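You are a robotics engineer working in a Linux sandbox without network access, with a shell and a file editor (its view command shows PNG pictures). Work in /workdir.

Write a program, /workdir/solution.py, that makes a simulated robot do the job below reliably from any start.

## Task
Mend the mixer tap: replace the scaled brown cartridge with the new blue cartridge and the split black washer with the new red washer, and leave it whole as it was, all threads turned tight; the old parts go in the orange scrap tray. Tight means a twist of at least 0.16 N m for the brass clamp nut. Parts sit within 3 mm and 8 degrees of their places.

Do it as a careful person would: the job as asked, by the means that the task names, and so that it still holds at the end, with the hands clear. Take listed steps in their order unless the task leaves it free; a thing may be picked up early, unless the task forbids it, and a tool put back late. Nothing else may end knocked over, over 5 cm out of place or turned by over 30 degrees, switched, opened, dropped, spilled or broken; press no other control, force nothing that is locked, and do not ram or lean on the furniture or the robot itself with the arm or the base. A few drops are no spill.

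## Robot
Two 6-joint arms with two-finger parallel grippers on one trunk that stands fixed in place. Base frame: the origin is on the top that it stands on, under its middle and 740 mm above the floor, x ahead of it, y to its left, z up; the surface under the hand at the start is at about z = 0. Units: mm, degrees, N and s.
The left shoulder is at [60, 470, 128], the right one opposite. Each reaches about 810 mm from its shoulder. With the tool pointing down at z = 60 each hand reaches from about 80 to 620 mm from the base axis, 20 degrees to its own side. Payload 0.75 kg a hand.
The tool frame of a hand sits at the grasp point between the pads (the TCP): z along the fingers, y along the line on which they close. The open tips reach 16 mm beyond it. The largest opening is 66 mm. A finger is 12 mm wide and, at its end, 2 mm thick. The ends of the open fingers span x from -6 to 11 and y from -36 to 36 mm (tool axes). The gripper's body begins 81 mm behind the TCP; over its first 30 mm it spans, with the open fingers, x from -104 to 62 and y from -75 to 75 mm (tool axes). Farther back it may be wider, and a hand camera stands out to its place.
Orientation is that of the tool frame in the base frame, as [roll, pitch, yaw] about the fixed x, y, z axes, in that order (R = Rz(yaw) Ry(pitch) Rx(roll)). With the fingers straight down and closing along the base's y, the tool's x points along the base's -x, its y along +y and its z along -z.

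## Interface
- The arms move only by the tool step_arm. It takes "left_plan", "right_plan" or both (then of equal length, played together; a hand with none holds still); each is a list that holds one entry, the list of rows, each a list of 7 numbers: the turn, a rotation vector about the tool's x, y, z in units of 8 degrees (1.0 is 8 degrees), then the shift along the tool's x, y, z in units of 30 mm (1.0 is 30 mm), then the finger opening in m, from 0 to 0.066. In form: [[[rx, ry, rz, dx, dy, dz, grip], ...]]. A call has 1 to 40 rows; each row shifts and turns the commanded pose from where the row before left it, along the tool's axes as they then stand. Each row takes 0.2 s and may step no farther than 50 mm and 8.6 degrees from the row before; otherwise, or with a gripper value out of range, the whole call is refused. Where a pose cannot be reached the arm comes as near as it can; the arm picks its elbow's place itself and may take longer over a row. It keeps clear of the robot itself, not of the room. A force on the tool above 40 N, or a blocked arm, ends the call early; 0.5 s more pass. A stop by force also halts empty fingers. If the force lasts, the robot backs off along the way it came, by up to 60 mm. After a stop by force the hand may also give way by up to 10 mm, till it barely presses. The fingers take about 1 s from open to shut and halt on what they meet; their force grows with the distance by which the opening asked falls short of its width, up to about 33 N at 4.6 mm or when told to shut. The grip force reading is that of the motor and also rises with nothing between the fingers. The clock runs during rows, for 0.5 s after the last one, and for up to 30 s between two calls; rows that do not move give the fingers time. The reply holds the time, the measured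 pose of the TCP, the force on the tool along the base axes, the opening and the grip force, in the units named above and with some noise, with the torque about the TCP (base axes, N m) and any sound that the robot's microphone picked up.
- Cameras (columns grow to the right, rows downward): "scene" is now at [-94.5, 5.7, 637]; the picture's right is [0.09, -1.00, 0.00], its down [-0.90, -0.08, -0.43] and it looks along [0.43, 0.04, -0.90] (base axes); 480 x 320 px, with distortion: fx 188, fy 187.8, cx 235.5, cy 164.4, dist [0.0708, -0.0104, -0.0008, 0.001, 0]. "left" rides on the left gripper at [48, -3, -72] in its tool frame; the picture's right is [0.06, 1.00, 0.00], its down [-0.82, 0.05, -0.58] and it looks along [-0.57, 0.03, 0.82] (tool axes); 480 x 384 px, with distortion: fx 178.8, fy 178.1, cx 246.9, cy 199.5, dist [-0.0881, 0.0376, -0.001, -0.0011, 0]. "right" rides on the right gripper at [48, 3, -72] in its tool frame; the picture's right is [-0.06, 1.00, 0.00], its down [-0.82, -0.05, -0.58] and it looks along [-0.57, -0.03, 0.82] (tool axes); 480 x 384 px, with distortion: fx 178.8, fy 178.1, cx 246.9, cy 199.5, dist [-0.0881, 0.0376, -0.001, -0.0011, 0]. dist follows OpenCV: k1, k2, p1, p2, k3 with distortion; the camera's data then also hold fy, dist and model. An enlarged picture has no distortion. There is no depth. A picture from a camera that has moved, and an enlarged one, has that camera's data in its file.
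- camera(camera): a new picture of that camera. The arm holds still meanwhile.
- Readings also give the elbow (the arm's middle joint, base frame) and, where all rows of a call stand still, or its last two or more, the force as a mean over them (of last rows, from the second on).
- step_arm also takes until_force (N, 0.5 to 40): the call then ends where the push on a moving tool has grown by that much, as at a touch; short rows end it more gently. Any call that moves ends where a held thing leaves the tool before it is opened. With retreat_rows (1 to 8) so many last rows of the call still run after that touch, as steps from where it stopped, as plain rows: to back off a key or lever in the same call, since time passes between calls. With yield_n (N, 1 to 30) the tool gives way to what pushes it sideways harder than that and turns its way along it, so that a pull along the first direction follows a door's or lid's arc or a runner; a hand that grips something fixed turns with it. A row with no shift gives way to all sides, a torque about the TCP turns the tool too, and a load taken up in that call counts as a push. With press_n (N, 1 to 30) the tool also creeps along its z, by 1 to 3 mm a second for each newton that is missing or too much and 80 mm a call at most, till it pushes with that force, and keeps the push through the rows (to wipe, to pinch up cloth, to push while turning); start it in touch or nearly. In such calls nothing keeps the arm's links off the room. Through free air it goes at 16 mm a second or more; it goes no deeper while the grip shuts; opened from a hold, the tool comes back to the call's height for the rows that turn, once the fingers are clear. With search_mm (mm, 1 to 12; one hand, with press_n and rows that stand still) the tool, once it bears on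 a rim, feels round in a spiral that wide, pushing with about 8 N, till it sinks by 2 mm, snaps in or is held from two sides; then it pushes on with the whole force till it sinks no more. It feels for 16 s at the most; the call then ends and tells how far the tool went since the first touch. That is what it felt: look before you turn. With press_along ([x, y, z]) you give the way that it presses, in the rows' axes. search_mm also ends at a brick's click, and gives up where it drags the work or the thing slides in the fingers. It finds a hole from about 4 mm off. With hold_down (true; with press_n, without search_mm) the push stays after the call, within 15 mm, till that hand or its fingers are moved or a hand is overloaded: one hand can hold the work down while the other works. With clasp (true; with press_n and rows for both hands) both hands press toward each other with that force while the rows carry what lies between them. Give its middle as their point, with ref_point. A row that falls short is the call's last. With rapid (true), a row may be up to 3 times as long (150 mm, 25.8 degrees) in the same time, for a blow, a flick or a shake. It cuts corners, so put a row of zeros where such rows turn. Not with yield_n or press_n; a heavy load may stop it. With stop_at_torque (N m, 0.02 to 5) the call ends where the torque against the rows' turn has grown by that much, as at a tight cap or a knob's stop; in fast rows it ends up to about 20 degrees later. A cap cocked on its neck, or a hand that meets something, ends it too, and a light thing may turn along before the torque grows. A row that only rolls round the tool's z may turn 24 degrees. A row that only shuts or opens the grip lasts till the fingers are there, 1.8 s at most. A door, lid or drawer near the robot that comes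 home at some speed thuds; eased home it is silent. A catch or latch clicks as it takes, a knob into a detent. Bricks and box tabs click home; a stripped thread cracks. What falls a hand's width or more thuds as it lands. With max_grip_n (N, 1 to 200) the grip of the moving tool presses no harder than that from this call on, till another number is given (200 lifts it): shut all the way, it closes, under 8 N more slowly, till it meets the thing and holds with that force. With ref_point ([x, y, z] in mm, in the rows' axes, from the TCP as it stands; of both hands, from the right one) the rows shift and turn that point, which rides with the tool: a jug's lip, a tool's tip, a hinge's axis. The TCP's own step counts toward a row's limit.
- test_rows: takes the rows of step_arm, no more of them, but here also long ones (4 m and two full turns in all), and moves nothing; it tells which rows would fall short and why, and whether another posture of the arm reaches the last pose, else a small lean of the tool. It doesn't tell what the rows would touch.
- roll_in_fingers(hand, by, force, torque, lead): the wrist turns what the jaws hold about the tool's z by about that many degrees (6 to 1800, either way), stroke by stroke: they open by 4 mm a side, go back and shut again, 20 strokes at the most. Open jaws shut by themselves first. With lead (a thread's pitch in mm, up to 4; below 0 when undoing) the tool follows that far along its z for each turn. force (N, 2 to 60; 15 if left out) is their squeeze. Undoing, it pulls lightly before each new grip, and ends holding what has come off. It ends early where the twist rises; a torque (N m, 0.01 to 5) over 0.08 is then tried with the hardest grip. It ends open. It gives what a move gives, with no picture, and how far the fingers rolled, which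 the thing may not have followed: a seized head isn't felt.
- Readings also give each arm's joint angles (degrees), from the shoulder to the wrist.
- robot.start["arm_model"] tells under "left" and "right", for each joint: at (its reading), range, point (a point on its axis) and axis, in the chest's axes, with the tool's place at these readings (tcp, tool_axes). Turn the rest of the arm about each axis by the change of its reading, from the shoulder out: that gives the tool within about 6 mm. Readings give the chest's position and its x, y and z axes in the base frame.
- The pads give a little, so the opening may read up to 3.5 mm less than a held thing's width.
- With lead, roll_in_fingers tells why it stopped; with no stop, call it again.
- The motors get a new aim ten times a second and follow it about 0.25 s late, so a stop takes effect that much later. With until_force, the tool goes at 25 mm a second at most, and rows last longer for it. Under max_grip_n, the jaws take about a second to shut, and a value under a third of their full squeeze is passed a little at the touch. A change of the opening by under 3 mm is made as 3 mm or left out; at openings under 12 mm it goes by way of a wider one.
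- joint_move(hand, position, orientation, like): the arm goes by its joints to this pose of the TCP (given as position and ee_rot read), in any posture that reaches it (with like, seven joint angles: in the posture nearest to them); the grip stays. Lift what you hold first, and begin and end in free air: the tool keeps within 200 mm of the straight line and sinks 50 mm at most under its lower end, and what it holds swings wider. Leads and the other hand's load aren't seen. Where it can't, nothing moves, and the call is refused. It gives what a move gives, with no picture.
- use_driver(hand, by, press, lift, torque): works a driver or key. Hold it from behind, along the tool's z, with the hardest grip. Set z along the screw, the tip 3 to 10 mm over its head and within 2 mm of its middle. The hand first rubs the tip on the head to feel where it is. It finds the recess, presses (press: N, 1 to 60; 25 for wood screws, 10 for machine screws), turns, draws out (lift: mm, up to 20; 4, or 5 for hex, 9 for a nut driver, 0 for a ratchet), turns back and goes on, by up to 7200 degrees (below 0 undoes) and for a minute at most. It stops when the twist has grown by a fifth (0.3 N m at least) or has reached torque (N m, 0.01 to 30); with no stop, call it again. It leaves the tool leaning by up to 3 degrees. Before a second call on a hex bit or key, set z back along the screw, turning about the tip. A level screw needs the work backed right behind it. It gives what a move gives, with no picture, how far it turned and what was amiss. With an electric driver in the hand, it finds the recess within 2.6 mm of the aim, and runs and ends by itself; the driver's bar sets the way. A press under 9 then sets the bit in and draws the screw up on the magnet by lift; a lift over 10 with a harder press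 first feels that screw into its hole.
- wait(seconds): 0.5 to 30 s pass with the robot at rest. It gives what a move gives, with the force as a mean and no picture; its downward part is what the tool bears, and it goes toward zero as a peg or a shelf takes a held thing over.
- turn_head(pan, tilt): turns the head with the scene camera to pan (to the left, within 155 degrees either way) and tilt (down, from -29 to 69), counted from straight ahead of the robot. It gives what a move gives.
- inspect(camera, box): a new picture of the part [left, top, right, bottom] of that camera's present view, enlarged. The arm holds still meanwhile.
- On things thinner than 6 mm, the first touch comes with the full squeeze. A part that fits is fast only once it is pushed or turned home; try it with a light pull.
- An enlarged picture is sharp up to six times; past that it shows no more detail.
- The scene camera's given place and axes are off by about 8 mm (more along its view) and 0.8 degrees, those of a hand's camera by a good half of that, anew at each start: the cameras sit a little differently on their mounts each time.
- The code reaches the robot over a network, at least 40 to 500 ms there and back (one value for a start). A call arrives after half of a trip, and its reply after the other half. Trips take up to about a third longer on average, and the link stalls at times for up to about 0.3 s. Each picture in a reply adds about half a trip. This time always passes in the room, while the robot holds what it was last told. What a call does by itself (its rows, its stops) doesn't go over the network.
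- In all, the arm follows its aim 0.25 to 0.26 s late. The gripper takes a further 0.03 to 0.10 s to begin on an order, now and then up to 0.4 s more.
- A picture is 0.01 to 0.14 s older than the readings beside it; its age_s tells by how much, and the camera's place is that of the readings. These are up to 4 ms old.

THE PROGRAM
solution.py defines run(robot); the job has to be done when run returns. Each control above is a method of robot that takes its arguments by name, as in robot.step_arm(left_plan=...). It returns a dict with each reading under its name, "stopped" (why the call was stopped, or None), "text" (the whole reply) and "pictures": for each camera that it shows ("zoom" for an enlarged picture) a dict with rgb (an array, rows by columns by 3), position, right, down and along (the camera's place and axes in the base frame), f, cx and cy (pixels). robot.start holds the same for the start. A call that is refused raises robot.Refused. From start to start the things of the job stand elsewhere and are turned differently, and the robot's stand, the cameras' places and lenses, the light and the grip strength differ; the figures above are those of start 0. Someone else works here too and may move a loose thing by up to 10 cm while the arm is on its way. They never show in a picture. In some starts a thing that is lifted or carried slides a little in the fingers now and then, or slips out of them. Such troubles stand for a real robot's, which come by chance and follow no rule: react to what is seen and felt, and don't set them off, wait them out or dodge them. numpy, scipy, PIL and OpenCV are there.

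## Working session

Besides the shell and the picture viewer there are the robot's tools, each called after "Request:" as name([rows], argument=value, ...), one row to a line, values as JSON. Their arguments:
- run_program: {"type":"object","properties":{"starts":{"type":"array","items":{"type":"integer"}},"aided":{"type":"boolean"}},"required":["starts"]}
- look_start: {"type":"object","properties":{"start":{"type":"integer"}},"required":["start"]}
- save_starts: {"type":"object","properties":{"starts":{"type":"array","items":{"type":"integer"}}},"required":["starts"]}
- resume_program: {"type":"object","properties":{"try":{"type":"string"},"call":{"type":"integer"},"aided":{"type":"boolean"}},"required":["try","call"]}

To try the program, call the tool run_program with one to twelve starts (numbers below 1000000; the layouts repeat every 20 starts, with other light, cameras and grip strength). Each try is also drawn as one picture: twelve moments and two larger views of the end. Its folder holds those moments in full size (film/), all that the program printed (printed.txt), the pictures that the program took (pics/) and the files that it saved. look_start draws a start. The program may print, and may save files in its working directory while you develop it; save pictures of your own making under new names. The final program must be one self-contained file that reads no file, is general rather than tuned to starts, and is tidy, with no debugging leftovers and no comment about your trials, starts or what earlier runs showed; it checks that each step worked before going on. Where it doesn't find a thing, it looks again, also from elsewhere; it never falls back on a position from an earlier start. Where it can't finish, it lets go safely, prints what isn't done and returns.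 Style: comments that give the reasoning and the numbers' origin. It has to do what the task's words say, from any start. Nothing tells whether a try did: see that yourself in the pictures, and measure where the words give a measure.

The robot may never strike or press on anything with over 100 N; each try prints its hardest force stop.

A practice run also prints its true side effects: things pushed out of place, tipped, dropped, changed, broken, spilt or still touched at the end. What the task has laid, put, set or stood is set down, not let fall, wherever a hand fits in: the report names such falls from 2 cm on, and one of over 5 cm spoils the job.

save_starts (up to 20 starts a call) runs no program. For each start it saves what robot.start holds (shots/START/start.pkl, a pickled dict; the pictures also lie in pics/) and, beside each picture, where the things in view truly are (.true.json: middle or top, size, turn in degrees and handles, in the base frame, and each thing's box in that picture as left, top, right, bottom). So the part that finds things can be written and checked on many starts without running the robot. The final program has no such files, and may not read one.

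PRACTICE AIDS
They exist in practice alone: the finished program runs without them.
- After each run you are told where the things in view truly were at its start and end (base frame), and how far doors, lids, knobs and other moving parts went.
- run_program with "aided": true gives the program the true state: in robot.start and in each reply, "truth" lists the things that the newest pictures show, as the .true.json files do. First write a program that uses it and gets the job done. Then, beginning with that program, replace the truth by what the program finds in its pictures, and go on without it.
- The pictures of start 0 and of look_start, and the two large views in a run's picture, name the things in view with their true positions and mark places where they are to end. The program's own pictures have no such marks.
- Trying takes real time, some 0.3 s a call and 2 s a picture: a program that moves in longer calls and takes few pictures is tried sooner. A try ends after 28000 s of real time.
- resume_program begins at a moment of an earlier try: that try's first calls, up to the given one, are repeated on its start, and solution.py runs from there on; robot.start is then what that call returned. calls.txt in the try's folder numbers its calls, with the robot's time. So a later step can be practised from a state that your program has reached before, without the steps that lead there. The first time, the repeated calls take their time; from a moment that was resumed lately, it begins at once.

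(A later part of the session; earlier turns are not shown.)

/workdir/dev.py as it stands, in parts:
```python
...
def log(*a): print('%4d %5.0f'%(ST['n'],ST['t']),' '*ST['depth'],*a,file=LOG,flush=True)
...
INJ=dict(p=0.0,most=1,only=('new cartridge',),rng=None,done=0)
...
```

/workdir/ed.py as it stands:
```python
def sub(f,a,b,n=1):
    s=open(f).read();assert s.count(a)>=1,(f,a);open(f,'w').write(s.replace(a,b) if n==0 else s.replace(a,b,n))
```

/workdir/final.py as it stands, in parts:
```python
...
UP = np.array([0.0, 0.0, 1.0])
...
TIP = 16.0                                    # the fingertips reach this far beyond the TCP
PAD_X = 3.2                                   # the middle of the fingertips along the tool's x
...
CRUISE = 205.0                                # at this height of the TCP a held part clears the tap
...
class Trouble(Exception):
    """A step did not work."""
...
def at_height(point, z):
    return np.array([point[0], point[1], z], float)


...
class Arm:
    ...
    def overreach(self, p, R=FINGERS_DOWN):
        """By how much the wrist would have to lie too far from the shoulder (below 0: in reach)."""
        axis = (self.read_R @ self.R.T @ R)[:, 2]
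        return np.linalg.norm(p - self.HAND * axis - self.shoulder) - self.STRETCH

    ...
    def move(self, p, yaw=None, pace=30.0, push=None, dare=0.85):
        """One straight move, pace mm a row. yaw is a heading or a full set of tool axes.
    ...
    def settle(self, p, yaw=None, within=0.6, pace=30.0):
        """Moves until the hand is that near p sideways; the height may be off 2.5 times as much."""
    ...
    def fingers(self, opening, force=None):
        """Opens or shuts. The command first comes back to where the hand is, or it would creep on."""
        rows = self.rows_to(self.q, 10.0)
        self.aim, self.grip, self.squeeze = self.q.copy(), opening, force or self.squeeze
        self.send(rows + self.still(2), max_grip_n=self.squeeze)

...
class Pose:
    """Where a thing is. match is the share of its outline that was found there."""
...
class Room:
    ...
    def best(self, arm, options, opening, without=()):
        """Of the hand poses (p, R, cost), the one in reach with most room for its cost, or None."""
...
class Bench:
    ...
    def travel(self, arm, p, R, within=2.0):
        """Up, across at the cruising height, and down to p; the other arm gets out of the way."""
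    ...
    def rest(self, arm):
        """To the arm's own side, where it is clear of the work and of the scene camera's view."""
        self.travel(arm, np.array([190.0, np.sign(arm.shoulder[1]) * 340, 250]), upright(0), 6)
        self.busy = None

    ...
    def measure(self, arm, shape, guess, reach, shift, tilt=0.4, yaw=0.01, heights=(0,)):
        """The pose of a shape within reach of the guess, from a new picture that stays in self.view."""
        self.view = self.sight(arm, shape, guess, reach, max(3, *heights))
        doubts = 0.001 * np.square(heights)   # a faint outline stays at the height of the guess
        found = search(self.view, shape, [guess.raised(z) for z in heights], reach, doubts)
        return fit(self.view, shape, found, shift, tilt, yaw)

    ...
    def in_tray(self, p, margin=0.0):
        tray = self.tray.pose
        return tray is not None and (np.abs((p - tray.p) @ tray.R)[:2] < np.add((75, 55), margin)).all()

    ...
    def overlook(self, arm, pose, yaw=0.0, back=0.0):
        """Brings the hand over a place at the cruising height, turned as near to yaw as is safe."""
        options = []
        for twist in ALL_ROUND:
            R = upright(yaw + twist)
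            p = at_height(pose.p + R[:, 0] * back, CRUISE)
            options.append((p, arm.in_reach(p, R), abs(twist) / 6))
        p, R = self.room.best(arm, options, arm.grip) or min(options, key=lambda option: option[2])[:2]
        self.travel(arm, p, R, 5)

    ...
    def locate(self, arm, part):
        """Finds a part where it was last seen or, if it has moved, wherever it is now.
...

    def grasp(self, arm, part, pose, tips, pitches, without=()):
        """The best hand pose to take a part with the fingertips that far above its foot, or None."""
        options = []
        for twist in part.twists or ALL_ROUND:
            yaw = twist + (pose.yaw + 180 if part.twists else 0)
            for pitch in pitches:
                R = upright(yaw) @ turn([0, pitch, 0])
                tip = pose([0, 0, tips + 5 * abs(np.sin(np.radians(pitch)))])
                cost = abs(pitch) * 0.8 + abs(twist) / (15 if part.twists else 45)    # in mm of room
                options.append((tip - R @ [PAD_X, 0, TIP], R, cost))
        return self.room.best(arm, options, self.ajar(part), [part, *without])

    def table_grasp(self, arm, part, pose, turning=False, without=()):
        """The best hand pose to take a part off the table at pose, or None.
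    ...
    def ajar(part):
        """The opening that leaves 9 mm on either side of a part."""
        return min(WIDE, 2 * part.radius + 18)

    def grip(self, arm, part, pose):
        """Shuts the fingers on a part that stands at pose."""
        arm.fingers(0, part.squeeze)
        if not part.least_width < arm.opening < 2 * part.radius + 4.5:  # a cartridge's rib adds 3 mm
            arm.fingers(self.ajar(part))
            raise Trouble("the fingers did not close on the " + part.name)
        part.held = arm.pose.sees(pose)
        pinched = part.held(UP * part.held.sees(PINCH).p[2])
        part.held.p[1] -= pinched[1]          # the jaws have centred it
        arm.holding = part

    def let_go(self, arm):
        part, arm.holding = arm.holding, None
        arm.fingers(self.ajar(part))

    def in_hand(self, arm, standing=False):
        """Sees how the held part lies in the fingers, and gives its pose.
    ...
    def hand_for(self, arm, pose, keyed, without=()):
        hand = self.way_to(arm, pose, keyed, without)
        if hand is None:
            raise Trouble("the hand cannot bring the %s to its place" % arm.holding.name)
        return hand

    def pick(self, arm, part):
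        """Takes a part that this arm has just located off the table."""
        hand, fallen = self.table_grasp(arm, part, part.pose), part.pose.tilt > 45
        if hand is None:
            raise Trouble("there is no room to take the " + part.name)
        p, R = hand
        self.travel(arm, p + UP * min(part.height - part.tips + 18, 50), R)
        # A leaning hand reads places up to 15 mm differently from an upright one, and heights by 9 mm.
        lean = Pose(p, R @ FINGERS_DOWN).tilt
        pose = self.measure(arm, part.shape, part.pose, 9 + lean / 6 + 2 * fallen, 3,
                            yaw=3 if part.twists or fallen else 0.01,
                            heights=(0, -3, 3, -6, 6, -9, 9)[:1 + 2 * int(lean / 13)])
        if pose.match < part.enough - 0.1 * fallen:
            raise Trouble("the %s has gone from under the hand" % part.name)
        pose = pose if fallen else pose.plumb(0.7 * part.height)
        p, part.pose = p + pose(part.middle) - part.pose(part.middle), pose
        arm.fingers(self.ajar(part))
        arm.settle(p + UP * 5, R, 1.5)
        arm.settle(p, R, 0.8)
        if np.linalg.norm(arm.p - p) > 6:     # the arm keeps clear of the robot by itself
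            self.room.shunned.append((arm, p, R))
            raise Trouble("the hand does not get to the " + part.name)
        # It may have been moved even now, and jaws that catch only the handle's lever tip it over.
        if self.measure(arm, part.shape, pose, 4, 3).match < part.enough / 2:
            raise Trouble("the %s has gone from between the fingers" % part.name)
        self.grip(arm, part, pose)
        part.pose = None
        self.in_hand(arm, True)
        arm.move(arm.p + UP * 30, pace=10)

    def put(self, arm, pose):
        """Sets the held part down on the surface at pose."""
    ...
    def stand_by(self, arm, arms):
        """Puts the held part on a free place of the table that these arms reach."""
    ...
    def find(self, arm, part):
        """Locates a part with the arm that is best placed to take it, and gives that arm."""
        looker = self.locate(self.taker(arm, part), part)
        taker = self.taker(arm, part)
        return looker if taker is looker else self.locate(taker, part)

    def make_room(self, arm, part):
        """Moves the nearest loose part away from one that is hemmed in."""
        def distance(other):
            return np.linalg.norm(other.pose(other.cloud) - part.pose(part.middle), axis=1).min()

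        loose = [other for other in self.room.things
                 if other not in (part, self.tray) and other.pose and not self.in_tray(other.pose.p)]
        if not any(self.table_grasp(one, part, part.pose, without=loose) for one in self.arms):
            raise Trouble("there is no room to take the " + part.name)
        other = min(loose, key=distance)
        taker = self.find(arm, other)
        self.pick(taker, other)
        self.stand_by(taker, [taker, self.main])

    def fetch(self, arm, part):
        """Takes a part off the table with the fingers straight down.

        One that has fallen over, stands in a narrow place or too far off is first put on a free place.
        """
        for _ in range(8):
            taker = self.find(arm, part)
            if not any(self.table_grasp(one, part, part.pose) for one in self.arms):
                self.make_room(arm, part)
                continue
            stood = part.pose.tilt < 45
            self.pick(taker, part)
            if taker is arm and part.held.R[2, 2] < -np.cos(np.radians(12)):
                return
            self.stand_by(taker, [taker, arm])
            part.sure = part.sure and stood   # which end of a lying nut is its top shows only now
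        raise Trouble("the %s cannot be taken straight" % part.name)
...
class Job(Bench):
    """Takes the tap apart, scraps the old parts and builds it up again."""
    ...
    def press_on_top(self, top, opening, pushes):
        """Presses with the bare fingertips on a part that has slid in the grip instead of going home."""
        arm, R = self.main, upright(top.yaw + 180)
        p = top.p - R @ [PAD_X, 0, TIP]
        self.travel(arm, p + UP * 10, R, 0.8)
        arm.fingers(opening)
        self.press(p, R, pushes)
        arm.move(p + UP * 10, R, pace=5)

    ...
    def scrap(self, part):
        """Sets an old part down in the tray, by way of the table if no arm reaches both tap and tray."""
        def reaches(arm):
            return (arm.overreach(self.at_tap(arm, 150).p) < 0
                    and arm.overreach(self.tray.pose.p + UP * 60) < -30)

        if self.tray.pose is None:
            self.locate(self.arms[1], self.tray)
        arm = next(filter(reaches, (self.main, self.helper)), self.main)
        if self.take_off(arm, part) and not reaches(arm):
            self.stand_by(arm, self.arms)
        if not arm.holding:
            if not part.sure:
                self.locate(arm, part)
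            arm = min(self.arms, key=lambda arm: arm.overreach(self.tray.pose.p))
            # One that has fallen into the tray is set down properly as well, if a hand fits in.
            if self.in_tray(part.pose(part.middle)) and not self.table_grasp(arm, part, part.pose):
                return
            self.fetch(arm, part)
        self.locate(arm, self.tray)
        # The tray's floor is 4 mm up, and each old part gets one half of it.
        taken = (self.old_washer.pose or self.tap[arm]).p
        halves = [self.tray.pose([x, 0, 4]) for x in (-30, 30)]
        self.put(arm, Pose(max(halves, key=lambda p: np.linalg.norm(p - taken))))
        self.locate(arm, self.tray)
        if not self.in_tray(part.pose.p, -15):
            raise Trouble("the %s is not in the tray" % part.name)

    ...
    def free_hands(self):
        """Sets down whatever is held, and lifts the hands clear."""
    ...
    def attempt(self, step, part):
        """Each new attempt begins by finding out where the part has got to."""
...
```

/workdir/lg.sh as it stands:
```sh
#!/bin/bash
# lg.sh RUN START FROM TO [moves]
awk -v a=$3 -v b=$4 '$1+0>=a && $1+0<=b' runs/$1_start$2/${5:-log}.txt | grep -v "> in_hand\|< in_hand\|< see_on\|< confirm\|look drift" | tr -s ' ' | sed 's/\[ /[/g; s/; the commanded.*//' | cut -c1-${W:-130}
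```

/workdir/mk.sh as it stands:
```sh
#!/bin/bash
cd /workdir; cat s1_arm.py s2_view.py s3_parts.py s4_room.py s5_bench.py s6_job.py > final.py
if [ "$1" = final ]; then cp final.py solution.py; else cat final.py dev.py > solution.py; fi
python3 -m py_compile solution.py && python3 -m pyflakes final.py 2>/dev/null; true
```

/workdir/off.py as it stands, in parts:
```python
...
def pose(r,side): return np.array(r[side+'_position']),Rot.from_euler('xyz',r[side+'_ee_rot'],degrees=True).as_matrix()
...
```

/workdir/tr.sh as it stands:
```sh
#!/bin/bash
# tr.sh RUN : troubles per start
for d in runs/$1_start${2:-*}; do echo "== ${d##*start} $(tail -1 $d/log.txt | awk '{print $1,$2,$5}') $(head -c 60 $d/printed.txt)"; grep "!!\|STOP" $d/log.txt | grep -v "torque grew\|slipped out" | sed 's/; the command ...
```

View /tmp/m.png

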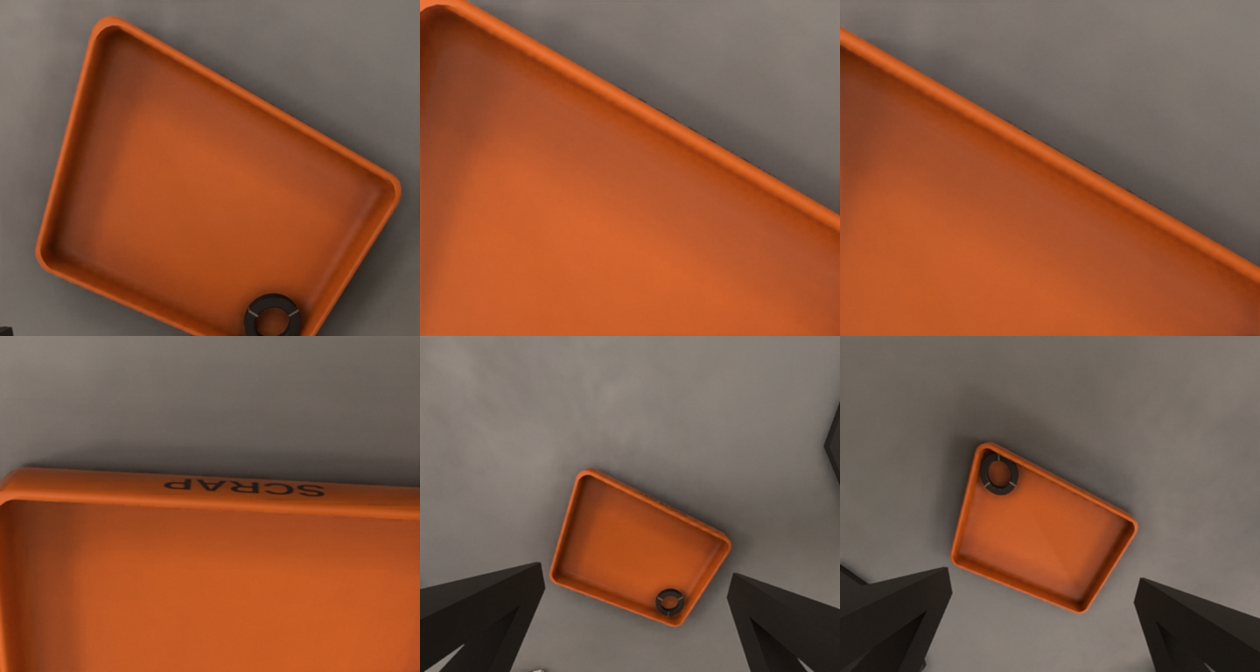

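```bash
cd /workdir && mkdir -p old/v053 && cp s?_*.py old/v053/ && python3 - <<'E'
from ed import sub
f='s5_bench.py'
sub(f,'''            p = at_height(pose.p + R[:, 0] * back, CRUISE)
            options.append''','''            out = at_height(pose.p + R[:, 0] * back - arm.shoulder, 0)
            out *= min(1.0, 650 / np.linalg.norm(out))            # no farther than a lean of 33 degrees takes it
            p = at_height(arm.shoulder + out, CRUISE)
            options.append'''.replace("            # no farther than a lean of 33 degrees takes it","            # its reach with a lean of 33 degrees"))
sub(f,'''    def grasp(self, arm, part, pose, tips, pitches, without=()):''','''    def grasp(self, arm, part, pose, tips, pitches, without=(), shut=False):''')
sub(f,'''                options.append((tip - R @ [PAD_X, 0, TIP], R, cost))
        return self.room.best(arm, options, self.ajar(part), [part, *without])''','''                options.append((tip - R @ [PAD_X, 0, TIP], R, cost))
        return self.room.best(arm, options, 0 if shut else self.ajar(part), [part, *without])''')
sub(f,'''    def pick(self, arm, part):
        """Takes a part that this arm has just located off the table."""
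        hand, fallen = self.table_grasp(arm, part, part.pose), part.pose.tilt > 45
        if hand is None:
            raise Trouble("there is no room to take the " + part.name)
        p, R = hand
''','''    def approach(self, arm, part, hand, opening):
        """Brings the fingers down to a part that this arm has just located, with a last look on the way."""
        if hand is None:
            raise Trouble("there is no room to take the " + part.name)
        (p, R), fallen = hand, part.pose.tilt > 45
''')
sub(f,'''        arm.fingers(self.ajar(part))
        arm.settle(p + UP * 5, R, 1.5)''','''        arm.fingers(opening)
        arm.settle(p + UP * 5, R, 1.5)''')
sub(f,'''            raise Trouble("the hand does not get to the " + part.name)
        # It may have been moved even now, and jaws that catch only the handle's lever tip it over.
        if self.measure(arm, part.shape, pose, 4, 3).match < part.enough / 2:
            raise Trouble("the %s has gone from between the fingers" % part.name)
        self.grip(arm, part, pose)
''','''            raise Trouble("the hand does not get to the " + part.name)

    def pick(self, arm, part):
        """Takes a part off the table."""
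        self.approach(arm, part, self.table_grasp(arm, part, part.pose), self.ajar(part))
        # It may have been moved even now, and jaws that catch only the handle's lever tip it over.
        if self.measure(arm, part.shape, part.pose, 4, 3).match < part.enough / 2:
            raise Trouble("the %s has gone from between the fingers" % part.name)
        self.grip(arm, part, part.pose)
''')
sub(f,'''        looker = self.locate(self.taker(arm, part), part)
        taker = self.taker(arm, part)
''','''        looker = self.locate(self.taker(arm, part), part)
        if self.in_tray(part.pose(part.middle), 10):              # the fingers have to miss its walls
            self.locate(looker, self.tray)
        taker = self.taker(arm, part)
''')
sub(f,'''    def make_room(self, arm, part):''','''    def draw_out(self, part):
        """Hooks the shut fingers into a washer in a corner of the tray, and slides it towards the middle."""
        arm = self.locate(min(self.arms, key=lambda one: one.overreach(part.pose.p)), part)
        self.approach(arm, part, self.grasp(arm, part, part.pose, 3, range(-32, 33, 8), shut=True), 0)
        way = at_height(self.tray.pose.p - part.pose.p, 0) * 0.7
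        arm.move(arm.p + way, pace=5)
        arm.move(arm.p + UP * 30, pace=10)
        part.pose = Pose(part.pose.p + way)

    def make_room(self, arm, part):''')
sub(f,'''            if not any(self.table_grasp(one, part, part.pose) for one in self.arms):
                self.make_room(arm, part)
                continue
''','''            if not any(self.table_grasp(one, part, part.pose) for one in self.arms):
                if part.height < 10 and part.pose.tilt < 45 and self.in_tray(part.pose.p):
                    self.draw_out(part)
                else:
                    self.make_room(arm, part)
                continue
''')
sub('s6_job.py','''            if self.in_tray(part.pose(part.middle)) and not self.table_grasp(arm, part, part.pose):
                return
''','''            if (part is self.old_cartridge and self.in_tray(part.pose(part.middle))
                    and not self.table_grasp(arm, part, part.pose)):
                return
''')
E
./mk.sh && awk 'length>110' final.py; grep -n "650" s5_bench.py; cat dev2.py
```

```text
217:            out *= min(1.0, 650 / np.linalg.norm(out))            # its reach with a lean of 33 degrees


def edge_test(self):
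    self.attempt(self.survey,None)
    part=self.washer;rng=INJ['rng']
    for k in range(3):
        try:
            arm=self.find(self.main,part)
            tg=Bench.table_grasp
            hand=None
            for pit in(-44,-42,-40):
                hand=hand or self.grasp(arm,part,part.pose,part.tips,(pit,))
            if hand is None:log('!! no leaning grasp');self.fetch(arm,part);self.stand_by(arm,[arm]);continue
            Bench.table_grasp=lambda *a,**kk:hand
            try:self.pick(arm,part)
            finally:Bench.table_grasp=tg
            spots=self.room.spots(part,[arm],self.tap[arm]);rng.shuffle(spots);yaws=list(ALL_ROUND);rng.shuffle(yaws);done=False
            for spot in spots:
                for yaw in yaws:
                    R=upright(yaw)@turn([0,41,0])@part.held.R
                    pose=Pose(spot.p+UP*part.radius-R@part.middle,R)
                    if not done and self.way_to(arm,pose,True):self.put(arm,pose);done=True
            log('!! EDGE set',done);part.sure=False;part.pose=Pose(at_height(part.pose.p,0))
            self.attempt(lambda p:self.fetch(self.main,p),part)
            log('!! EDGE fetched')
            self.stand_by(self.main,[self.main])
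        except Trouble as e:
            log('!! EDGE fail',e);self.free_hands();part.sure=False
Job.run=edge_test
```

```bash
cd /workdir && cat > dev3.py <<'E'


def corner_test(self):
    self.attempt(self.survey,None)
    part=self.washer;rng=INJ['rng']
    arm=min(self.arms,key=lambda a:a.overreach(self.tray.pose.p))
    for k in range(2):
        try:
            self.attempt(lambda p:self.fetch(arm,p),part)
            self.locate(arm,self.tray)
            c=self.tray.pose([rng.choice((-1,1))*rng.uniform(48,54),rng.choice((-1,1))*rng.uniform(28,34),30])
            self.in_hand(arm)
            p,R=self.hand_for(arm,Pose(c),False)
            self.travel(arm,p,R,1)
            self.let_go(arm);arm.move(arm.p+UP*60)
            log('!! CORNER set');part.sure=False;part.pose=Pose(at_height(self.tray.pose.p+[10,10,0],0))
            self.attempt(lambda p:self.fetch(arm,p),part)
            log('!! CORNER fetched')
            self.stand_by(arm,[arm])
        except Trouble as e:
            log('!! CORNER fail',e);self.free_hands();part.sure=False
    self.rest(arm)
Job.run=corner_test
E
cat final.py dev.py dev3.py > solution.py; python3 -m py_compile solution.py
```

```text
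(no output)
```

Request:
run_program(starts=[0,3,6,9,12,19], aided=true)

```text
start 0: the program ran to its end; ended at 301 s after 249 calls; force stops 0; side effects: none; picture: runs/054_start0/film.png
truly, at the start (base frame, mm): new blue cartridge middle [202.0, -143.0, 41.0], turned 46.0 degrees; new red washer middle [108.0, -177.0, 4.0], turned 168.0 degrees; chrome shroud middle [230.0, 0.0, 108.0], turned -90.0 degrees; mixer handle middle [199.0, 0.0, 145.0], turned -90.0 degrees; scrap tray top [151.0, 247.0, 4.0], turned -124.0 degrees; leaflet middle [530.0, -131.0, 133.0], turned -79.0 degrees; orange scrap tray middle [151.0, 247.0, 13.0], turned -124.0 degrees
truly, at the end (base frame, mm): new blue cartridge middle [202.0, -143.0, 41.0], turned 46.0 degrees; new red washer middle [251.0, 158.0, 4.0], turned -24.0 degrees; chrome shroud middle [230.0, 0.0, 108.0], turned -90.0 degrees; mixer handle middle [199.0, 0.0, 145.0], turned -90.0 degrees; scrap tray top [152.0, 261.0, 4.0], turned -124.0 degrees; orange scrap tray middle [152.0, 261.0, 13.0], turned -124.0 degrees; leaflet middle [530.0, -131.0, 133.0], turned -79.0 degrees

start 3: the program ran to its end; ended at 302 s after 262 calls; force stops 0; side effects: none; picture: runs/054_start3/film.png
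truly, at the start (base frame, mm): new blue cartridge middle [299.0, -272.0, 41.0], turned -156.0 degrees; new red washer middle [184.0, -147.0, 4.0], turned 82.0 degrees; chrome shroud middle [330.0, -50.0, 108.0], turned -90.0 degrees; mixer handle middle [299.0, -50.0, 145.0], turned -90.0 degrees; scrap tray top [185.0, 193.0, 4.0], turned -94.0 degrees; orange scrap tray middle [185.0, 193.0, 13.0], turned -94.0 degrees; leaflet middle [622.0, -69.0, 133.0], turned -78.0 degrees
truly, at the end (base frame, mm): new blue cartridge middle [299.0, -272.0, 41.0], turned -156.0 degrees; new red washer middle [349.0, 107.0, 4.0], turned 149.0 degrees; chrome shroud middle [330.0, -50.0, 108.0], turned -90.0 degrees; mixer handle middle [299.0, -50.0, 145.0], turned -90.0 degrees; scrap tray top [162.0, 193.0, 4.0], turned -89.0 degrees; orange scrap tray middle [162.0, 193.0, 13.0], turned -89.0 degrees

start 6: the program ran to its end; ended at 335 s after 295 calls; force stops 0; side effects: none; picture: runs/054_start6/film.png
truly, at the start (base frame, mm): new blue cartridge middle [141.0, -213.0, 41.0], turned 115.0 degrees; new red washer middle [216.0, -268.0, 4.0], turned -72.0 degrees; chrome shroud middle [180.0, -50.0, 108.0], turned -90.0 degrees; mixer handle middle [149.0, -50.0, 145.0], turned -90.0 degrees; scrap tray top [147.0, 260.0, 4.0], turned -95.0 degrees; leaflet middle [459.0, -134.0, 133.0], turned -72.0 degrees; orange scrap tray middle [147.0, 260.0, 13.0], turned -95.0 degrees
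truly, at the end (base frame, mm): new blue cartridge middle [141.0, -213.0, 41.0], turned 115.0 degrees; new red washer middle [260.0, 135.0, 4.0], turned 84.0 degrees; chrome shroud middle [180.0, -50.0, 108.0], turned -90.0 degrees; mixer handle middle [149.0, -50.0, 145.0], turned -90.0 degrees; scrap tray top [133.0, 244.0, 4.0], turned -94.0 degrees; orange scrap tray middle [133.0, 244.0, 13.0], turned -94.0 degrees; leaflet middle [459.0, -134.0, 133.0], turned -72.0 degrees

start 9: the program ran to its end; ended at 210 s after 162 calls; force stops 11, the hardest at 56 N; side effects: none; picture: runs/054_start9/film.png
truly, at the start (base frame, mm): new blue cartridge middle [157.0, -159.0, 41.0], turned -97.0 degrees; new red washer middle [301.0, -284.0, 4.0], turned -8.0 degrees; chrome shroud middle [330.0, -50.0, 108.0], turned -90.0 degrees; mixer handle middle [299.0, -50.0, 145.0], turned -90.0 degrees; scrap tray top [260.0, 108.0, 4.0], turned -127.0 degrees; orange scrap tray middle [260.0, 108.0, 13.0], turned -127.0 degrees; leaflet middle [561.0, -25.0, 133.0], turned -75.0 degrees
truly, at the end (base frame, mm): new blue cartridge middle [157.0, -159.0, 41.0], turned -97.0 degrees; new red washer middle [151.0, -50.0, 4.0], turned -8.0 degrees; chrome shroud middle [330.0, -50.0, 108.0], turned -90.0 degrees; mixer handle middle [299.0, -50.0, 145.0], turned -90.0 degrees; scrap tray top [260.0, 108.0, 4.0], turned -127.0 degrees; orange scrap tray middle [260.0, 108.0, 13.0], turned -127.0 degrees

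start 12: the program ran to its end; ended at 168 s after 121 calls; force stops 10, the hardest at 61 N; side effects: none; picture: runs/054_start12/film.png
truly, at the start (base frame, mm): new blue cartridge middle [61.0, -126.0, 41.0], turned -164.0 degrees; new red washer middle [80.0, -29.0, 4.0], turned 107.0 degrees; chrome shroud middle [230.0, 0.0, 108.0], turned -90.0 degrees; mixer handle middle [199.0, 0.0, 145.0], turned -90.0 degrees; scrap tray top [162.0, 278.0, 4.0], turned -80.0 degrees; leaflet middle [433.0, -40.0, 133.0], turned -99.0 degrees; orange scrap tray middle [162.0, 278.0, 13.0], turned -80.0 degrees
truly, at the end (base frame, mm): new blue cartridge middle [61.0, -126.0, 41.0], turned -164.0 degrees; new red washer middle [80.0, -29.0, 4.0], turned 107.0 degrees; chrome shroud middle [230.0, 0.0, 108.0], turned -90.0 degrees; mixer handle middle [199.0, 0.0, 145.0], turned -90.0 degrees; scrap tray top [162.0, 278.0, 4.0], turned -80.0 degrees; orange scrap tray middle [162.0, 278.0, 13.0], turned -80.0 degrees; leaflet middle [433.0, -40.0, 133.0], turned -99.0 degrees

start 19: the program ran to its end; ended at 297 s after 262 calls; force stops 0; side effects: none; picture: runs/054_start19/film.png
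truly, at the start (base frame, mm): new blue cartridge middle [264.0, -272.0, 41.0], turned 30.0 degrees; new red washer middle [133.0, -232.0, 4.0], turned -43.0 degrees; chrome shroud middle [280.0, -100.0, 108.0], turned -90.0 degrees; mixer handle middle [249.0, -100.0, 145.0], turned -90.0 degrees; scrap tray top [205.0, 215.0, 4.0], turned -111.0 degrees; leaflet middle [533.0, -76.0, 133.0], turned -71.0 degrees; orange scrap tray middle [205.0, 215.0, 13.0], turned -111.0 degrees
truly, at the end (base frame, mm): new blue cartridge middle [264.0, -272.0, 41.0], turned 30.0 degrees; new red washer middle [152.0, 85.0, 4.0], turned -54.0 degrees; chrome shroud middle [280.0, -100.0, 108.0], turned -90.0 degrees; mixer handle middle [249.0, -100.0, 145.0], turned -90.0 degrees; scrap tray top [193.0, 230.0, 4.0], turned -111.0 degrees; orange scrap tray middle [193.0, 230.0, 13.0], turned -111.0 degrees
```

```bash
cd /workdir && ./tr.sh 054; for s in 0 3 6 19; do echo == $s; grep "draw_out\|T .*tray\|T .*washer" runs/054_start$s/log.txt | grep -v "T scrap" | cut -c1-110 | tr -s ' ' | tail -32 | grep -v "washer.*\[.*, [1-9][0-9][0-9.]*\]"; done
```

```text
== 0 249 300 315 
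83 !! CORNER set
138 !! CORNER fetched
179 !! CORNER set
233 !! CORNER fetched
== 12 121 168 156 
38 STOP the force on the tool passed its limit at 43 N
38 !! approach the left arm was stopped on its way
46 STOP the force on the tool passed its limit at 40 N
46 !! approach the left arm was stopped on its way
55 STOP the force on the tool passed its limit at 48 N
55 !! approach the left arm was stopped on its way
64 STOP the force on the tool passed its limit at 49 N
64 !! approach the left arm was stopped on its way
73 STOP the force on the tool passed its limit at 48 N
73 !! approach the left arm was stopped on its way
82 STOP the force on the tool passed its limit at 61 N
82 !! approach the left arm was stopped on its way
91 STOP the force on the tool passed its limit at 48 N
91 !! approach the left arm was stopped on its way
100 STOP the force on the tool passed its limit at 57 N
100 !! approach the left arm was stopped on its way
109 STOP the force on the tool passed its limit at 53 N
109 !! approach the left arm was stopped on its way
118 STOP the force on the tool passed its limit at 48 N
118 !! approach the left arm was stopped on its way
== 19 262 297 315 
81 !! CORNER set
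149 !! CORNER fetched
188 !! CORNER set
245 !! CORNER fetched
== 3 262 302 322 
86 !! CORNER set
152 !! CORNER fetched
194 !! CORNER set
247 !! CORNER fetched
== 6 295 335 350 
88 !! CORNER set
187 !! CORNER fetched
222 !! CORNER set
279 !! CORNER fetched
== 9 162 209 205 
52 STOP the force on the tool passed its limit at 56 N
69 STOP the force on the tool passed its limit at 40 N
69 !! approach the left arm was stopped on its way
79 STOP the force on the tool passed its limit at 44 N
79 !! approach the left arm was stopped on its way
89 STOP the force on the tool passed its limit at 45 N
89 !! approach the left arm was stopped on its way
99 STOP the force on the tool passed its limit at 42 N
99 !! approach the left arm was stopped on its way
109 STOP the force on the tool passed its limit at 42 N
109 !! approach the left arm was stopped on its way
119 STOP the force on the tool passed its limit at 43 N
119 !! approach the left arm was stopped on its way
129 STOP the force on the tool passed its limit at 48 N
129 !! approach the left arm was stopped on its way
139 STOP the force on the tool passed its limit at 44 N
139 !! approach the left arm was stopped on its way
149 STOP the force on the tool passed its limit at 43 N
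149 !! approach the left arm was stopped on its way
159 STOP the force on the tool passed its limit at 46 N
159 !! approach the left arm was stopped on its way
== 0
 4 6 T new red washer [108.0, -177.0, 4.0] y 168.0 t 0 [0.0, 8.0]
 4 6 T orange scrap tray [151.0, 247.0, 13.0] y -124.0 t 0 [0.0, 25.0]
 62 91 T new red washer [118.0, 95.0, 4.0] y -26.0 t 0 [0.0, 8.0]
 109 139 > draw_out new washer
 124 160 T orange scrap tray [152.0, 260.0, 13.0] y -124.0 t 0 [0.0, 25.0]
 157 197 T new red washer [249.0, 158.0, 4.0] y -49.0 t 0 [0.0, 8.0]
 169 210 T new red washer [249.0, 159.0, 4.0] y -49.0 t 0 [0.0, 8.0]
 205 245 > draw_out new washer
 220 266 T orange scrap tray [152.0, 261.0, 13.0] y -124.0 t 0 [0.0, 25.0]
== 3
 4 6 T new red washer [184.0, -147.0, 4.0] y 82.0 t 0 [0.0, 8.0]
 4 6 T orange scrap tray [185.0, 193.0, 13.0] y -94.0 t 0 [0.0, 25.0]
 45 53 T new red washer [184.0, -148.0, 4.0] y 82.0 t 0 [0.0, 8.0]
 64 80 T new red washer [184.0, 35.0, 4.0] y 67.0 t 0 [0.0, 8.0]
 76 92 T new red washer [185.0, 36.0, 4.0] y 67.0 t 0 [0.0, 8.0]
 124 143 > draw_out new washer
 138 163 T orange scrap tray [176.0, 179.0, 13.0] y -93.0 t 0 [0.0, 25.0]
 171 201 T new red washer [348.0, 107.0, 4.0] y 153.0 t 0 [0.0, 8.0]
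 180 211 T new red washer [348.0, 109.0, 4.0] y 151.0 t 0 [0.0, 8.0]
 220 250 > draw_out new washer
 233 269 T orange scrap tray [162.0, 194.0, 13.0] y -89.0 t 0 [0.0, 25.0]
 244 278 T orange scrap tray [162.0, 193.0, 13.0] y -89.0 t 0 [0.0, 25.0]
== 6
 4 6 T new red washer [216.0, -268.0, 4.0] y -72.0 t 0 [0.0, 8.0]
 4 6 T orange scrap tray [147.0, 260.0, 13.0] y -95.0 t 0 [0.0, 25.0]
 47 57 T new red washer [216.0, -266.0, 4.0] y -72.0 t 0 [0.0, 8.0]
 65 82 T new red washer [156.0, 96.0, 4.0] y -72.0 t 0 [0.0, 8.0]
 132 149 > draw_out new washer
 145 167 T orange scrap tray [134.0, 243.0, 13.0] y -94.0 t 0 [0.0, 25.0]
 177 209 T new red washer [260.0, 133.0, 4.0] y 98.0 t 0 [0.0, 8.0]
 203 236 T new red washer [261.0, 134.0, 4.0] y 97.0 t 0 [0.0, 8.0]
 248 280 > draw_out new washer
 266 302 T orange scrap tray [133.0, 244.0, 13.0] y -94.0 t 0 [0.0, 25.0]
== 19
 4 6 T new red washer [133.0, -232.0, 4.0] y -43.0 t 0 [0.0, 8.0]
 4 6 T orange scrap tray [205.0, 215.0, 13.0] y -111.0 t 0 [0.0, 25.0]
 44 51 T new red washer [132.0, -232.0, 4.0] y -43.0 t 0 [0.0, 8.0]
 61 76 T new red washer [175.0, 35.0, 4.0] y -59.0 t 0 [0.0, 8.0]
 71 86 T new red washer [176.0, 35.0, 4.0] y -60.0 t 0 [0.0, 8.0]
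 117 130 > draw_out new washer
 136 154 T orange scrap tray [197.0, 209.0, 13.0] y -111.0 t 0 [0.0, 25.0]
 167 189 T new red washer [351.0, 203.0, 4.0] y -55.0 t 0 [0.0, 8.0]
 215 239 > draw_out new washer
 229 259 T orange scrap tray [193.0, 231.0, 13.0] y -111.0 t 0 [0.0, 25.0]
 242 271 T orange scrap tray [193.0, 230.0, 13.0] y -111.0 t 0 [0.0, 25.0]
```

```bash
cd /workdir && ./lg.sh 054 9 44 70 | head -30; ./lg.sh 054 9 48 70 moves | cut -c1-150; echo; ./lg.sh 054 3 124 138 moves;  ./lg.sh 054 3 124 138; ./lg.sh 054 0 109 122 moves
```

```text
 44 59 shut r 28.3 at [302.1 -283.3 19.3] yaw 0
 45 59 fit#7 s0.97 P[301.5 -283.2 0.8] y0 t0.2 m0.96 d [1.0 0.1 -0.8] rot [0.1 0.2 0.0]
 46 61 > stand_by r (r l)
 46 61 > put r P[150.0 -50.0 0.0] y179 t0.0 m0.00
 47 61 T new red washer [300.0, -284.0, 36.0] y -8.0 t 0 [32.0, 40.0]
 47 61 fit#8 s0.96 P[299.8 -283.8 33.0] y-0 t0.9 m0.97 d [-0.2 -0.3 1.2] rot [-0.2 0.7 -0.1]
 50 66 T new red washer [149.0, -45.0, 181.0] y -8.0 t 2 [176.0, 186.0]
 50 66 fit#9 s0.97 P[149.6 -48.0 182.0] y-0 t1.2 m0.97 d [0.3 0.7 0.1] rot [-0.1 -0.0 -0.1]
 52 69 STOP stopped in row 2 (right hand): the force on the tool passed its limit at 56 N (the readings are from after the stop)
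 53 71 push 0 to [150.9 -50.1 60.1] err [0.6 1.3 2.2] F [-2.1 -6.9 4.7] op 28.3
 54 72 push 0 to [150.9 -50.1 58.1] err [0.8 3.2 4.1] F [0.4 5.1 12.7] op 28.3
 57 76 > locate l new washer
 57 76 > confirm l new washer P[150.9 -46.6 -0.0] y-1 t0.7 m0.97
 62 85 T new red washer [151.0, -50.0, 4.0] y -8.0 t 0 [0.0, 8.0]
 62 85 fit#10 s0.70 P[156.7 -44.3 16.0] y14 t90.0 m0.12 d [0.2 -0.7 0.0] rot [-0.0 0.0 4.3]
 62 85 fit#11 s0.69 P[157.3 -39.9 16.0] y15 t90.0 m0.14 d [0.6 2.4 -0.0] rot [0.0 -0.0 -5.2]
 62 85 fit#12 s0.60 P[158.2 -41.7 16.1] y50 t90.0 m0.12 d [2.2 0.3 0.1] rot [0.0 -0.0 -0.4]
 62 85 fit#13 s0.55 P[156.0 -35.1 16.0] y105 t90.0 m0.19 d [-1.3 2.2 0.0] rot [-0.0 0.0 5.1]
 62 85 fit#14 s0.58 P[163.9 -52.4 16.2] y130 t90.0 m0.13 d [2.8 -0.8 0.2] rot [0.0 0.0 -0.2]
 62 85 fit#15 s0.68 P[163.9 -49.3 16.0] y164 t90.0 m0.11 d [-0.3 -1.2 -0.0] rot [-0.0 -0.0 3.6]
 62 85 fit#16 s0.70 P[164.4 -44.5 16.0] y170 t90.0 m0.12 d [-0.0 0.9 0.0] rot [0.0 0.0 -0.3]
 62 85 fit#17 s0.68 P[164.7 -37.7 16.0] y-164 t90.0 m0.14 d [0.5 1.9 -0.0] rot [0.0 -0.0 -4.3]
 62 85 fit#18 s0.58 P[163.9 -36.0 16.1] y-132 t90.0 m0.12 d [2.8 -0.0 0.1] rot [0.0 -0.0 -2.2]
 62 85 fit#19 s0.56 P[155.3 -27.1 16.0] y-75 t90.0 m0.24 d [-0.6 2.3 0.0] rot [0.0 0.0 4.8]
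 62 85 fit#20 s0.56 P[154.0 -50.5 16.0] y-51 t90.0 m0.15 d [-1.9 -3.1 -0.0] rot [0.0 0.0 -0.6]
 62 85 fit#21 s0.70 P[156.6 -46.9 16.0] y-15 t90.0 m0.11 d [-0.1 -1.6 0.0] rot [-0.0 -0.0 5.3]
 63 85 fit#22 s1.00 P[156.0 -43.6 0.1] y-1 t0.1 m1.00 d [0.2 1.4 0.1] rot [0.0 -0.1 -0.0]
 64 85 fit#23 s0.36 P[159.9 -25.4 16.0] y-73 t90.0 m0.17 d [4.6 1.7 -0.1] rot [-0.0 -0.0 1.9]
 64 85 fit#24 s0.17 P[159.5 -25.3 15.9] y-72 t90.0 m0.18 d [-0.4 0.1 -0.1] rot [-0.0 -0.0 1.0]
 64 85 < locate l
48 r to [301.0 -283.8 205.0] d [0.0 0.0 153.7] err [-1.0 -0.2 -0.9] rot [0.0 0.0 0.0] push None F [2.2 0.7 -5.9] lag [-0.20 -0.78 
49 r to [150.9 -50.0 205.0] d [-149.1 234.0 0.9] err [-0.7 1.6 -4.8] rot [-1.1 -0.1 0.5] push None F [-1.9 -11.7 -5.0] lag [0.20 0
51 r to [150.9 -50.1 40.4] d [0.5 -2.3 -160.0] err [2.8 8.8 20.6] rot [2.6 -1.4 -1.6] push None F [-1.9 0.9 22.4] lag [-0.20 0.78 
53 r to [150.9 -50.1 60.1] d [-4.5 -10.4 0.0] err [0.6 1.3 2.2] rot [0.0 -0.2 0.2] push 0 F [-2.1 -6.9 4.7] lag [-0.23 0.66 0.23 0
54 r to [150.9 -50.1 58.1] d [-0.6 -1.3 -4.2] err [0.8 3.2 4.1] rot [0.6 -0.4 -0.2] push 0 F [0.4 5.1 12.7] lag [-0.29 0.86 0.80 0
55 r to [151.7 -46.9 62.9] d [0.0 0.0 0.7] err [-0.4 -0.4 0.1] rot [-0.1 0.1 -0.6] push None F [-3.3 -11.1 2.2] lag [-0.20 0.78 -0
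56 r fingers 50 drift [-0.2 0.2 0.3]
57 r to [151.1 -47.1 84.3] d [0.0 0.0 21.0] err [-0.5 -0.2 -3.0] rot [0.0 0.0 0.0] push None F [0.1 2.5 -5.8] lag [-0.20 -0.78 -0.
58 r to [150.6 -47.3 205.0] d [0.0 0.0 123.7] err [0.8 1.5 -11.0] rot [0.0 0.0 0.0] push None F [1.3 0.6 -5.2] lag [-0.15 -0.65 -0
59 r to [190.0 -340.0 250.0] d [38.6 -294.2 56.0] err [-1.8 -1.0 3.1] rot [1.1 -0.2 0.1] push None F [4.0 4.0 4.4] lag [-0.20 -0.7
60 l to [150.9 -46.7 205.0] d [-36.9 -387.7 -49.5] err [-0.4 -1.1 -12.5] rot [1.7 0.3 0.1] push None F [-3.1 21.6 -9.5] lag [0.20 
61 l to [150.9 -46.7 205.0] d [0.4 1.1 12.5] err [1.1 -1.1 -1.0] rot [-0.3 0.1 -0.4] push None F [1.4 -15.1 2.4] lag [-0.20 -0.78 
65 l to [159.2 -43.6 204.4] d [7.0 3.9 0.0] err [0.1 2.5 1.3] rot [0.5 0.1 0.2] push None F [-1.1 5.2 -6.9] lag [-0.20 -0.70 0.28 
66 l to [159.2 -43.6 52.1] d [-0.1 -2.5 -153.6] err [-0.1 -5.9 6.5] rot [-1.0 -0.7 0.5] push None F [1.4 -3.9 8.8] lag [0.20 0.61 
67 l to [159.2 -43.6 42.1] d [0.1 5.9 -16.5] err [0.4 -5.7 16.0] rot [-2.4 -1.1 -0.8] push None F [-0.4 -11.5 23.1] lag [-0.20 0.7
68 l to [159.2 -43.6 42.1] d [-0.4 5.7 -16.0] err [-0.1 -2.4 16.2] rot [-1.4 -1.0 -1.7] push None F [-5.6 17.5 29.2] lag [-0.20 0.
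70 l fingers 66.0 drift [0.0 0.1 0.0]

125 l to [218.0 249.3 205.0] d [33.9 51.6 4.6] err [1.1 -0.1 4.2] rot [-0.8 -0.4 -0.2] push None F [4.9 -9.2 3.5] lag [-0.20 -0.78
127 l to [220.9 249.3 59.2] d [1.9 -0.6 -150.1] err [0.4 -1.6 -1.4] rot [0.1 0.2 0.4] push None F [0.2 -1.0 4.5] lag [-0.20 0.78 0
128 l to [220.9 249.3 49.2] d [-0.4 1.6 -8.6] err [-0.7 -0.2 -0.1] rot [-0.1 0.3 -0.3] push None F [0.5 -1.5 4.5] lag [-0.20 0.78 
130 l fingers 0 drift [-0.7 -0.3 -0.3]
131 l to [221.5 248.1 29.6] d [2.5 -0.7 -19.4] err [-1.0 0.1 0.4] rot [-0.0 0.1 0.1] push None F [0.7 -1.5 5.7] lag [-0.20 0.78 0.
132 l to [221.5 248.1 24.6] d [1.0 -0.1 -5.4] err [-0.0 -1.2 -0.1] rot [-0.0 0.1 0.1] push None F [1.2 -1.5 5.3] lag [-0.20 0.78 0
133 l to [221.5 248.1 24.6] d [0.0 1.2 0.1] err [0.2 -0.3 0.4] rot [-0.3 -0.2 0.5] push None F [6.7 -8.1 -3.4] lag [-0.20 -0.78 0.
134 l to [199.3 212.0 25.0] d [-22.4 -35.8 0.0] err [-0.0 3.7 -1.9] rot [0.0 0.0 0.0] push None F [-3.8 9.3 1.5] lag [0.20 0.78 -0
135 l to [199.3 215.7 53.1] d [0.0 0.0 30.0] err [-1.4 -0.1 1.1] rot [0.0 0.0 0.0] push None F [-0.1 0.6 -7.7] lag [0.07 -0.78 -0.
136 l fingers 66.0 drift [0.4 -0.7 0.3]
137 l to [196.0 212.4 205.0] d [-2.3 -2.5 150.5] err [-2.3 -1.4 -2.7] rot [0.2 -0.0 -0.6] push None F [0.8 -0.6 -6.1] lag [0.20 -0
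 124 143 fit#78 s0.95 P[186.3 197.0 2.4] y86 t0.1 m0.88 d [-0.4 -0.2 0.4] rot [-0.0 0.1 0.0]
 124 143 < locate l
 124 143 > draw_out new washer
 124 143 > locate l new washer
 124 143 > confirm l new washer P[218.0 249.3 5.8] y0 t0.0 m0.99
 126 144 fit#79 s0.95 P[217.7 249.3 6.2] y0 t0.1 m0.96 d [-0.3 0.0 0.4] rot [-0.1 -0.1 -0.0]
 126 144 < locate l
 126 144 > approach l new washer ([220.9 249.3 25.2] R0) 0
 129 147 fit#80 s0.92 P[218.4 248.1 5.6] y0 t0.2 m0.95 d [0.7 -1.2 -0.6] rot [0.0 -0.2 -0.0]
 130 153 shut l 0.0 at [219.0 248.8 49.0] yaw 0
 135 159 > locate l new washer
 136 161 > confirm l new washer P[196.0 212.4 5.6] y0 t0.0 m0.00
 138 163 T new red washer [193.0, 217.0, 8.0] y 101.0 t 0 [4.0, 12.0]
 138 163 T orange scrap tray [176.0, 179.0, 13.0] y -93.0 t 0 [0.0, 25.0]
 138 163 fit#81 s1.00 P[194.7 222.0 6.3] y-0 t0.1 m1.00 d [-1.2 9.6 0.7] rot [0.0 -0.1 -0.0]
 138 163 < locate l
 138 163 > locate l tray
 138 163 > confirm l tray P[186.4 197.0 2.4] y86 t0.0 m0.88
110 l to [143.6 189.5 205.0] d [-2.5 -61.4 -2.2] err [-1.1 0.1 -3.7] rot [0.8 0.3 0.0] push None F [-2.4 7.8 -3.1] lag [0.20 0.78 
112 l to [146.4 188.0 201.5] d [3.7 -1.4 0.0] err [1.5 -2.4 -0.0] rot [-0.3 0.1 0.1] push None F [-0.4 -0.9 2.1] lag [-0.20 0.41 -
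113 l to [146.4 188.0 58.2] d [-1.5 2.4 -143.3] err [-1.4 1.6 1.3] rot [0.1 0.1 0.3] push None F [0.3 -0.6 4.5] lag [0.20 0.78 0.2
114 l to [146.4 188.0 48.2] d [1.4 -1.6 -11.3] err [1.2 0.7 -0.9] rot [0.3 -0.1 -0.7] push None F [0.2 -1.2 5.3] lag [-0.20 0.78 0
116 l fingers 0 drift [0.2 -1.3 0.2]
117 l to [146.9 188.0 28.8] d [-0.7 0.5 -18.4] err [0.4 -1.7 0.4] rot [-0.2 -0.1 0.2] push None F [1.0 -0.4 4.5] lag [0.20 0.78 0.
118 l to [146.9 188.0 28.8] d [-0.4 1.7 -0.4] err [0.1 -1.1 0.3] rot [-0.2 0.2 0.2] push None F [2.9 -10.4 -5.7] lag [-0.20 -0.50 
119 l to [146.9 188.0 23.8] d [-0.1 1.1 -5.3] err [0.2 0.4 0.4] rot [0.1 -0.0 -0.5] push None F [0.7 -0.5 5.2] lag [0.20 0.78 0.28
120 l to [149.8 230.7 24.2] d [2.7 42.3 0.0] err [1.3 -0.4 1.8] rot [0.0 0.0 0.0] push None F [3.5 -9.5 -2.6] lag [-0.20 -0.78 0.2
121 l to [151.1 230.3 56.0] d [0.0 0.0 30.0] err [-1.2 1.9 -0.1] rot [0.0 0.0 0.0] push None F [-0.4 -1.6 -7.2] lag [-0.20 -0.78 -
122 l fingers 66.0 drift [-0.5 0.0 -0.3]
```

View /workdir/runs/054_start9/film.png

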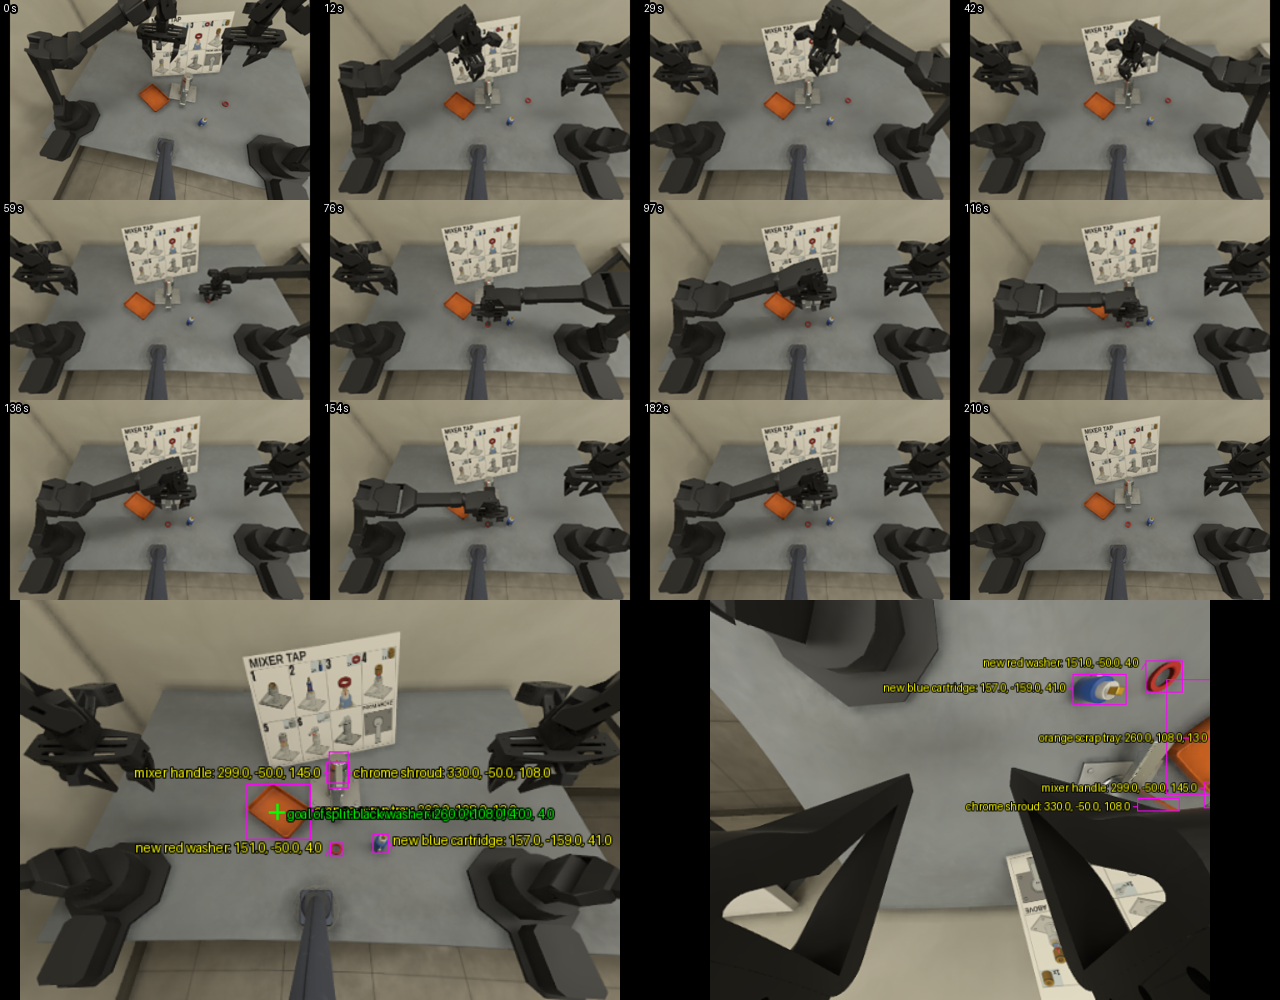

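```bash
cd /workdir && ./mk.sh && grep -n "^INJ" solution.py
```

```text
1908:INJ=dict(p=0.0,most=1,only=('new cartridge',),rng=None,done=0)
```

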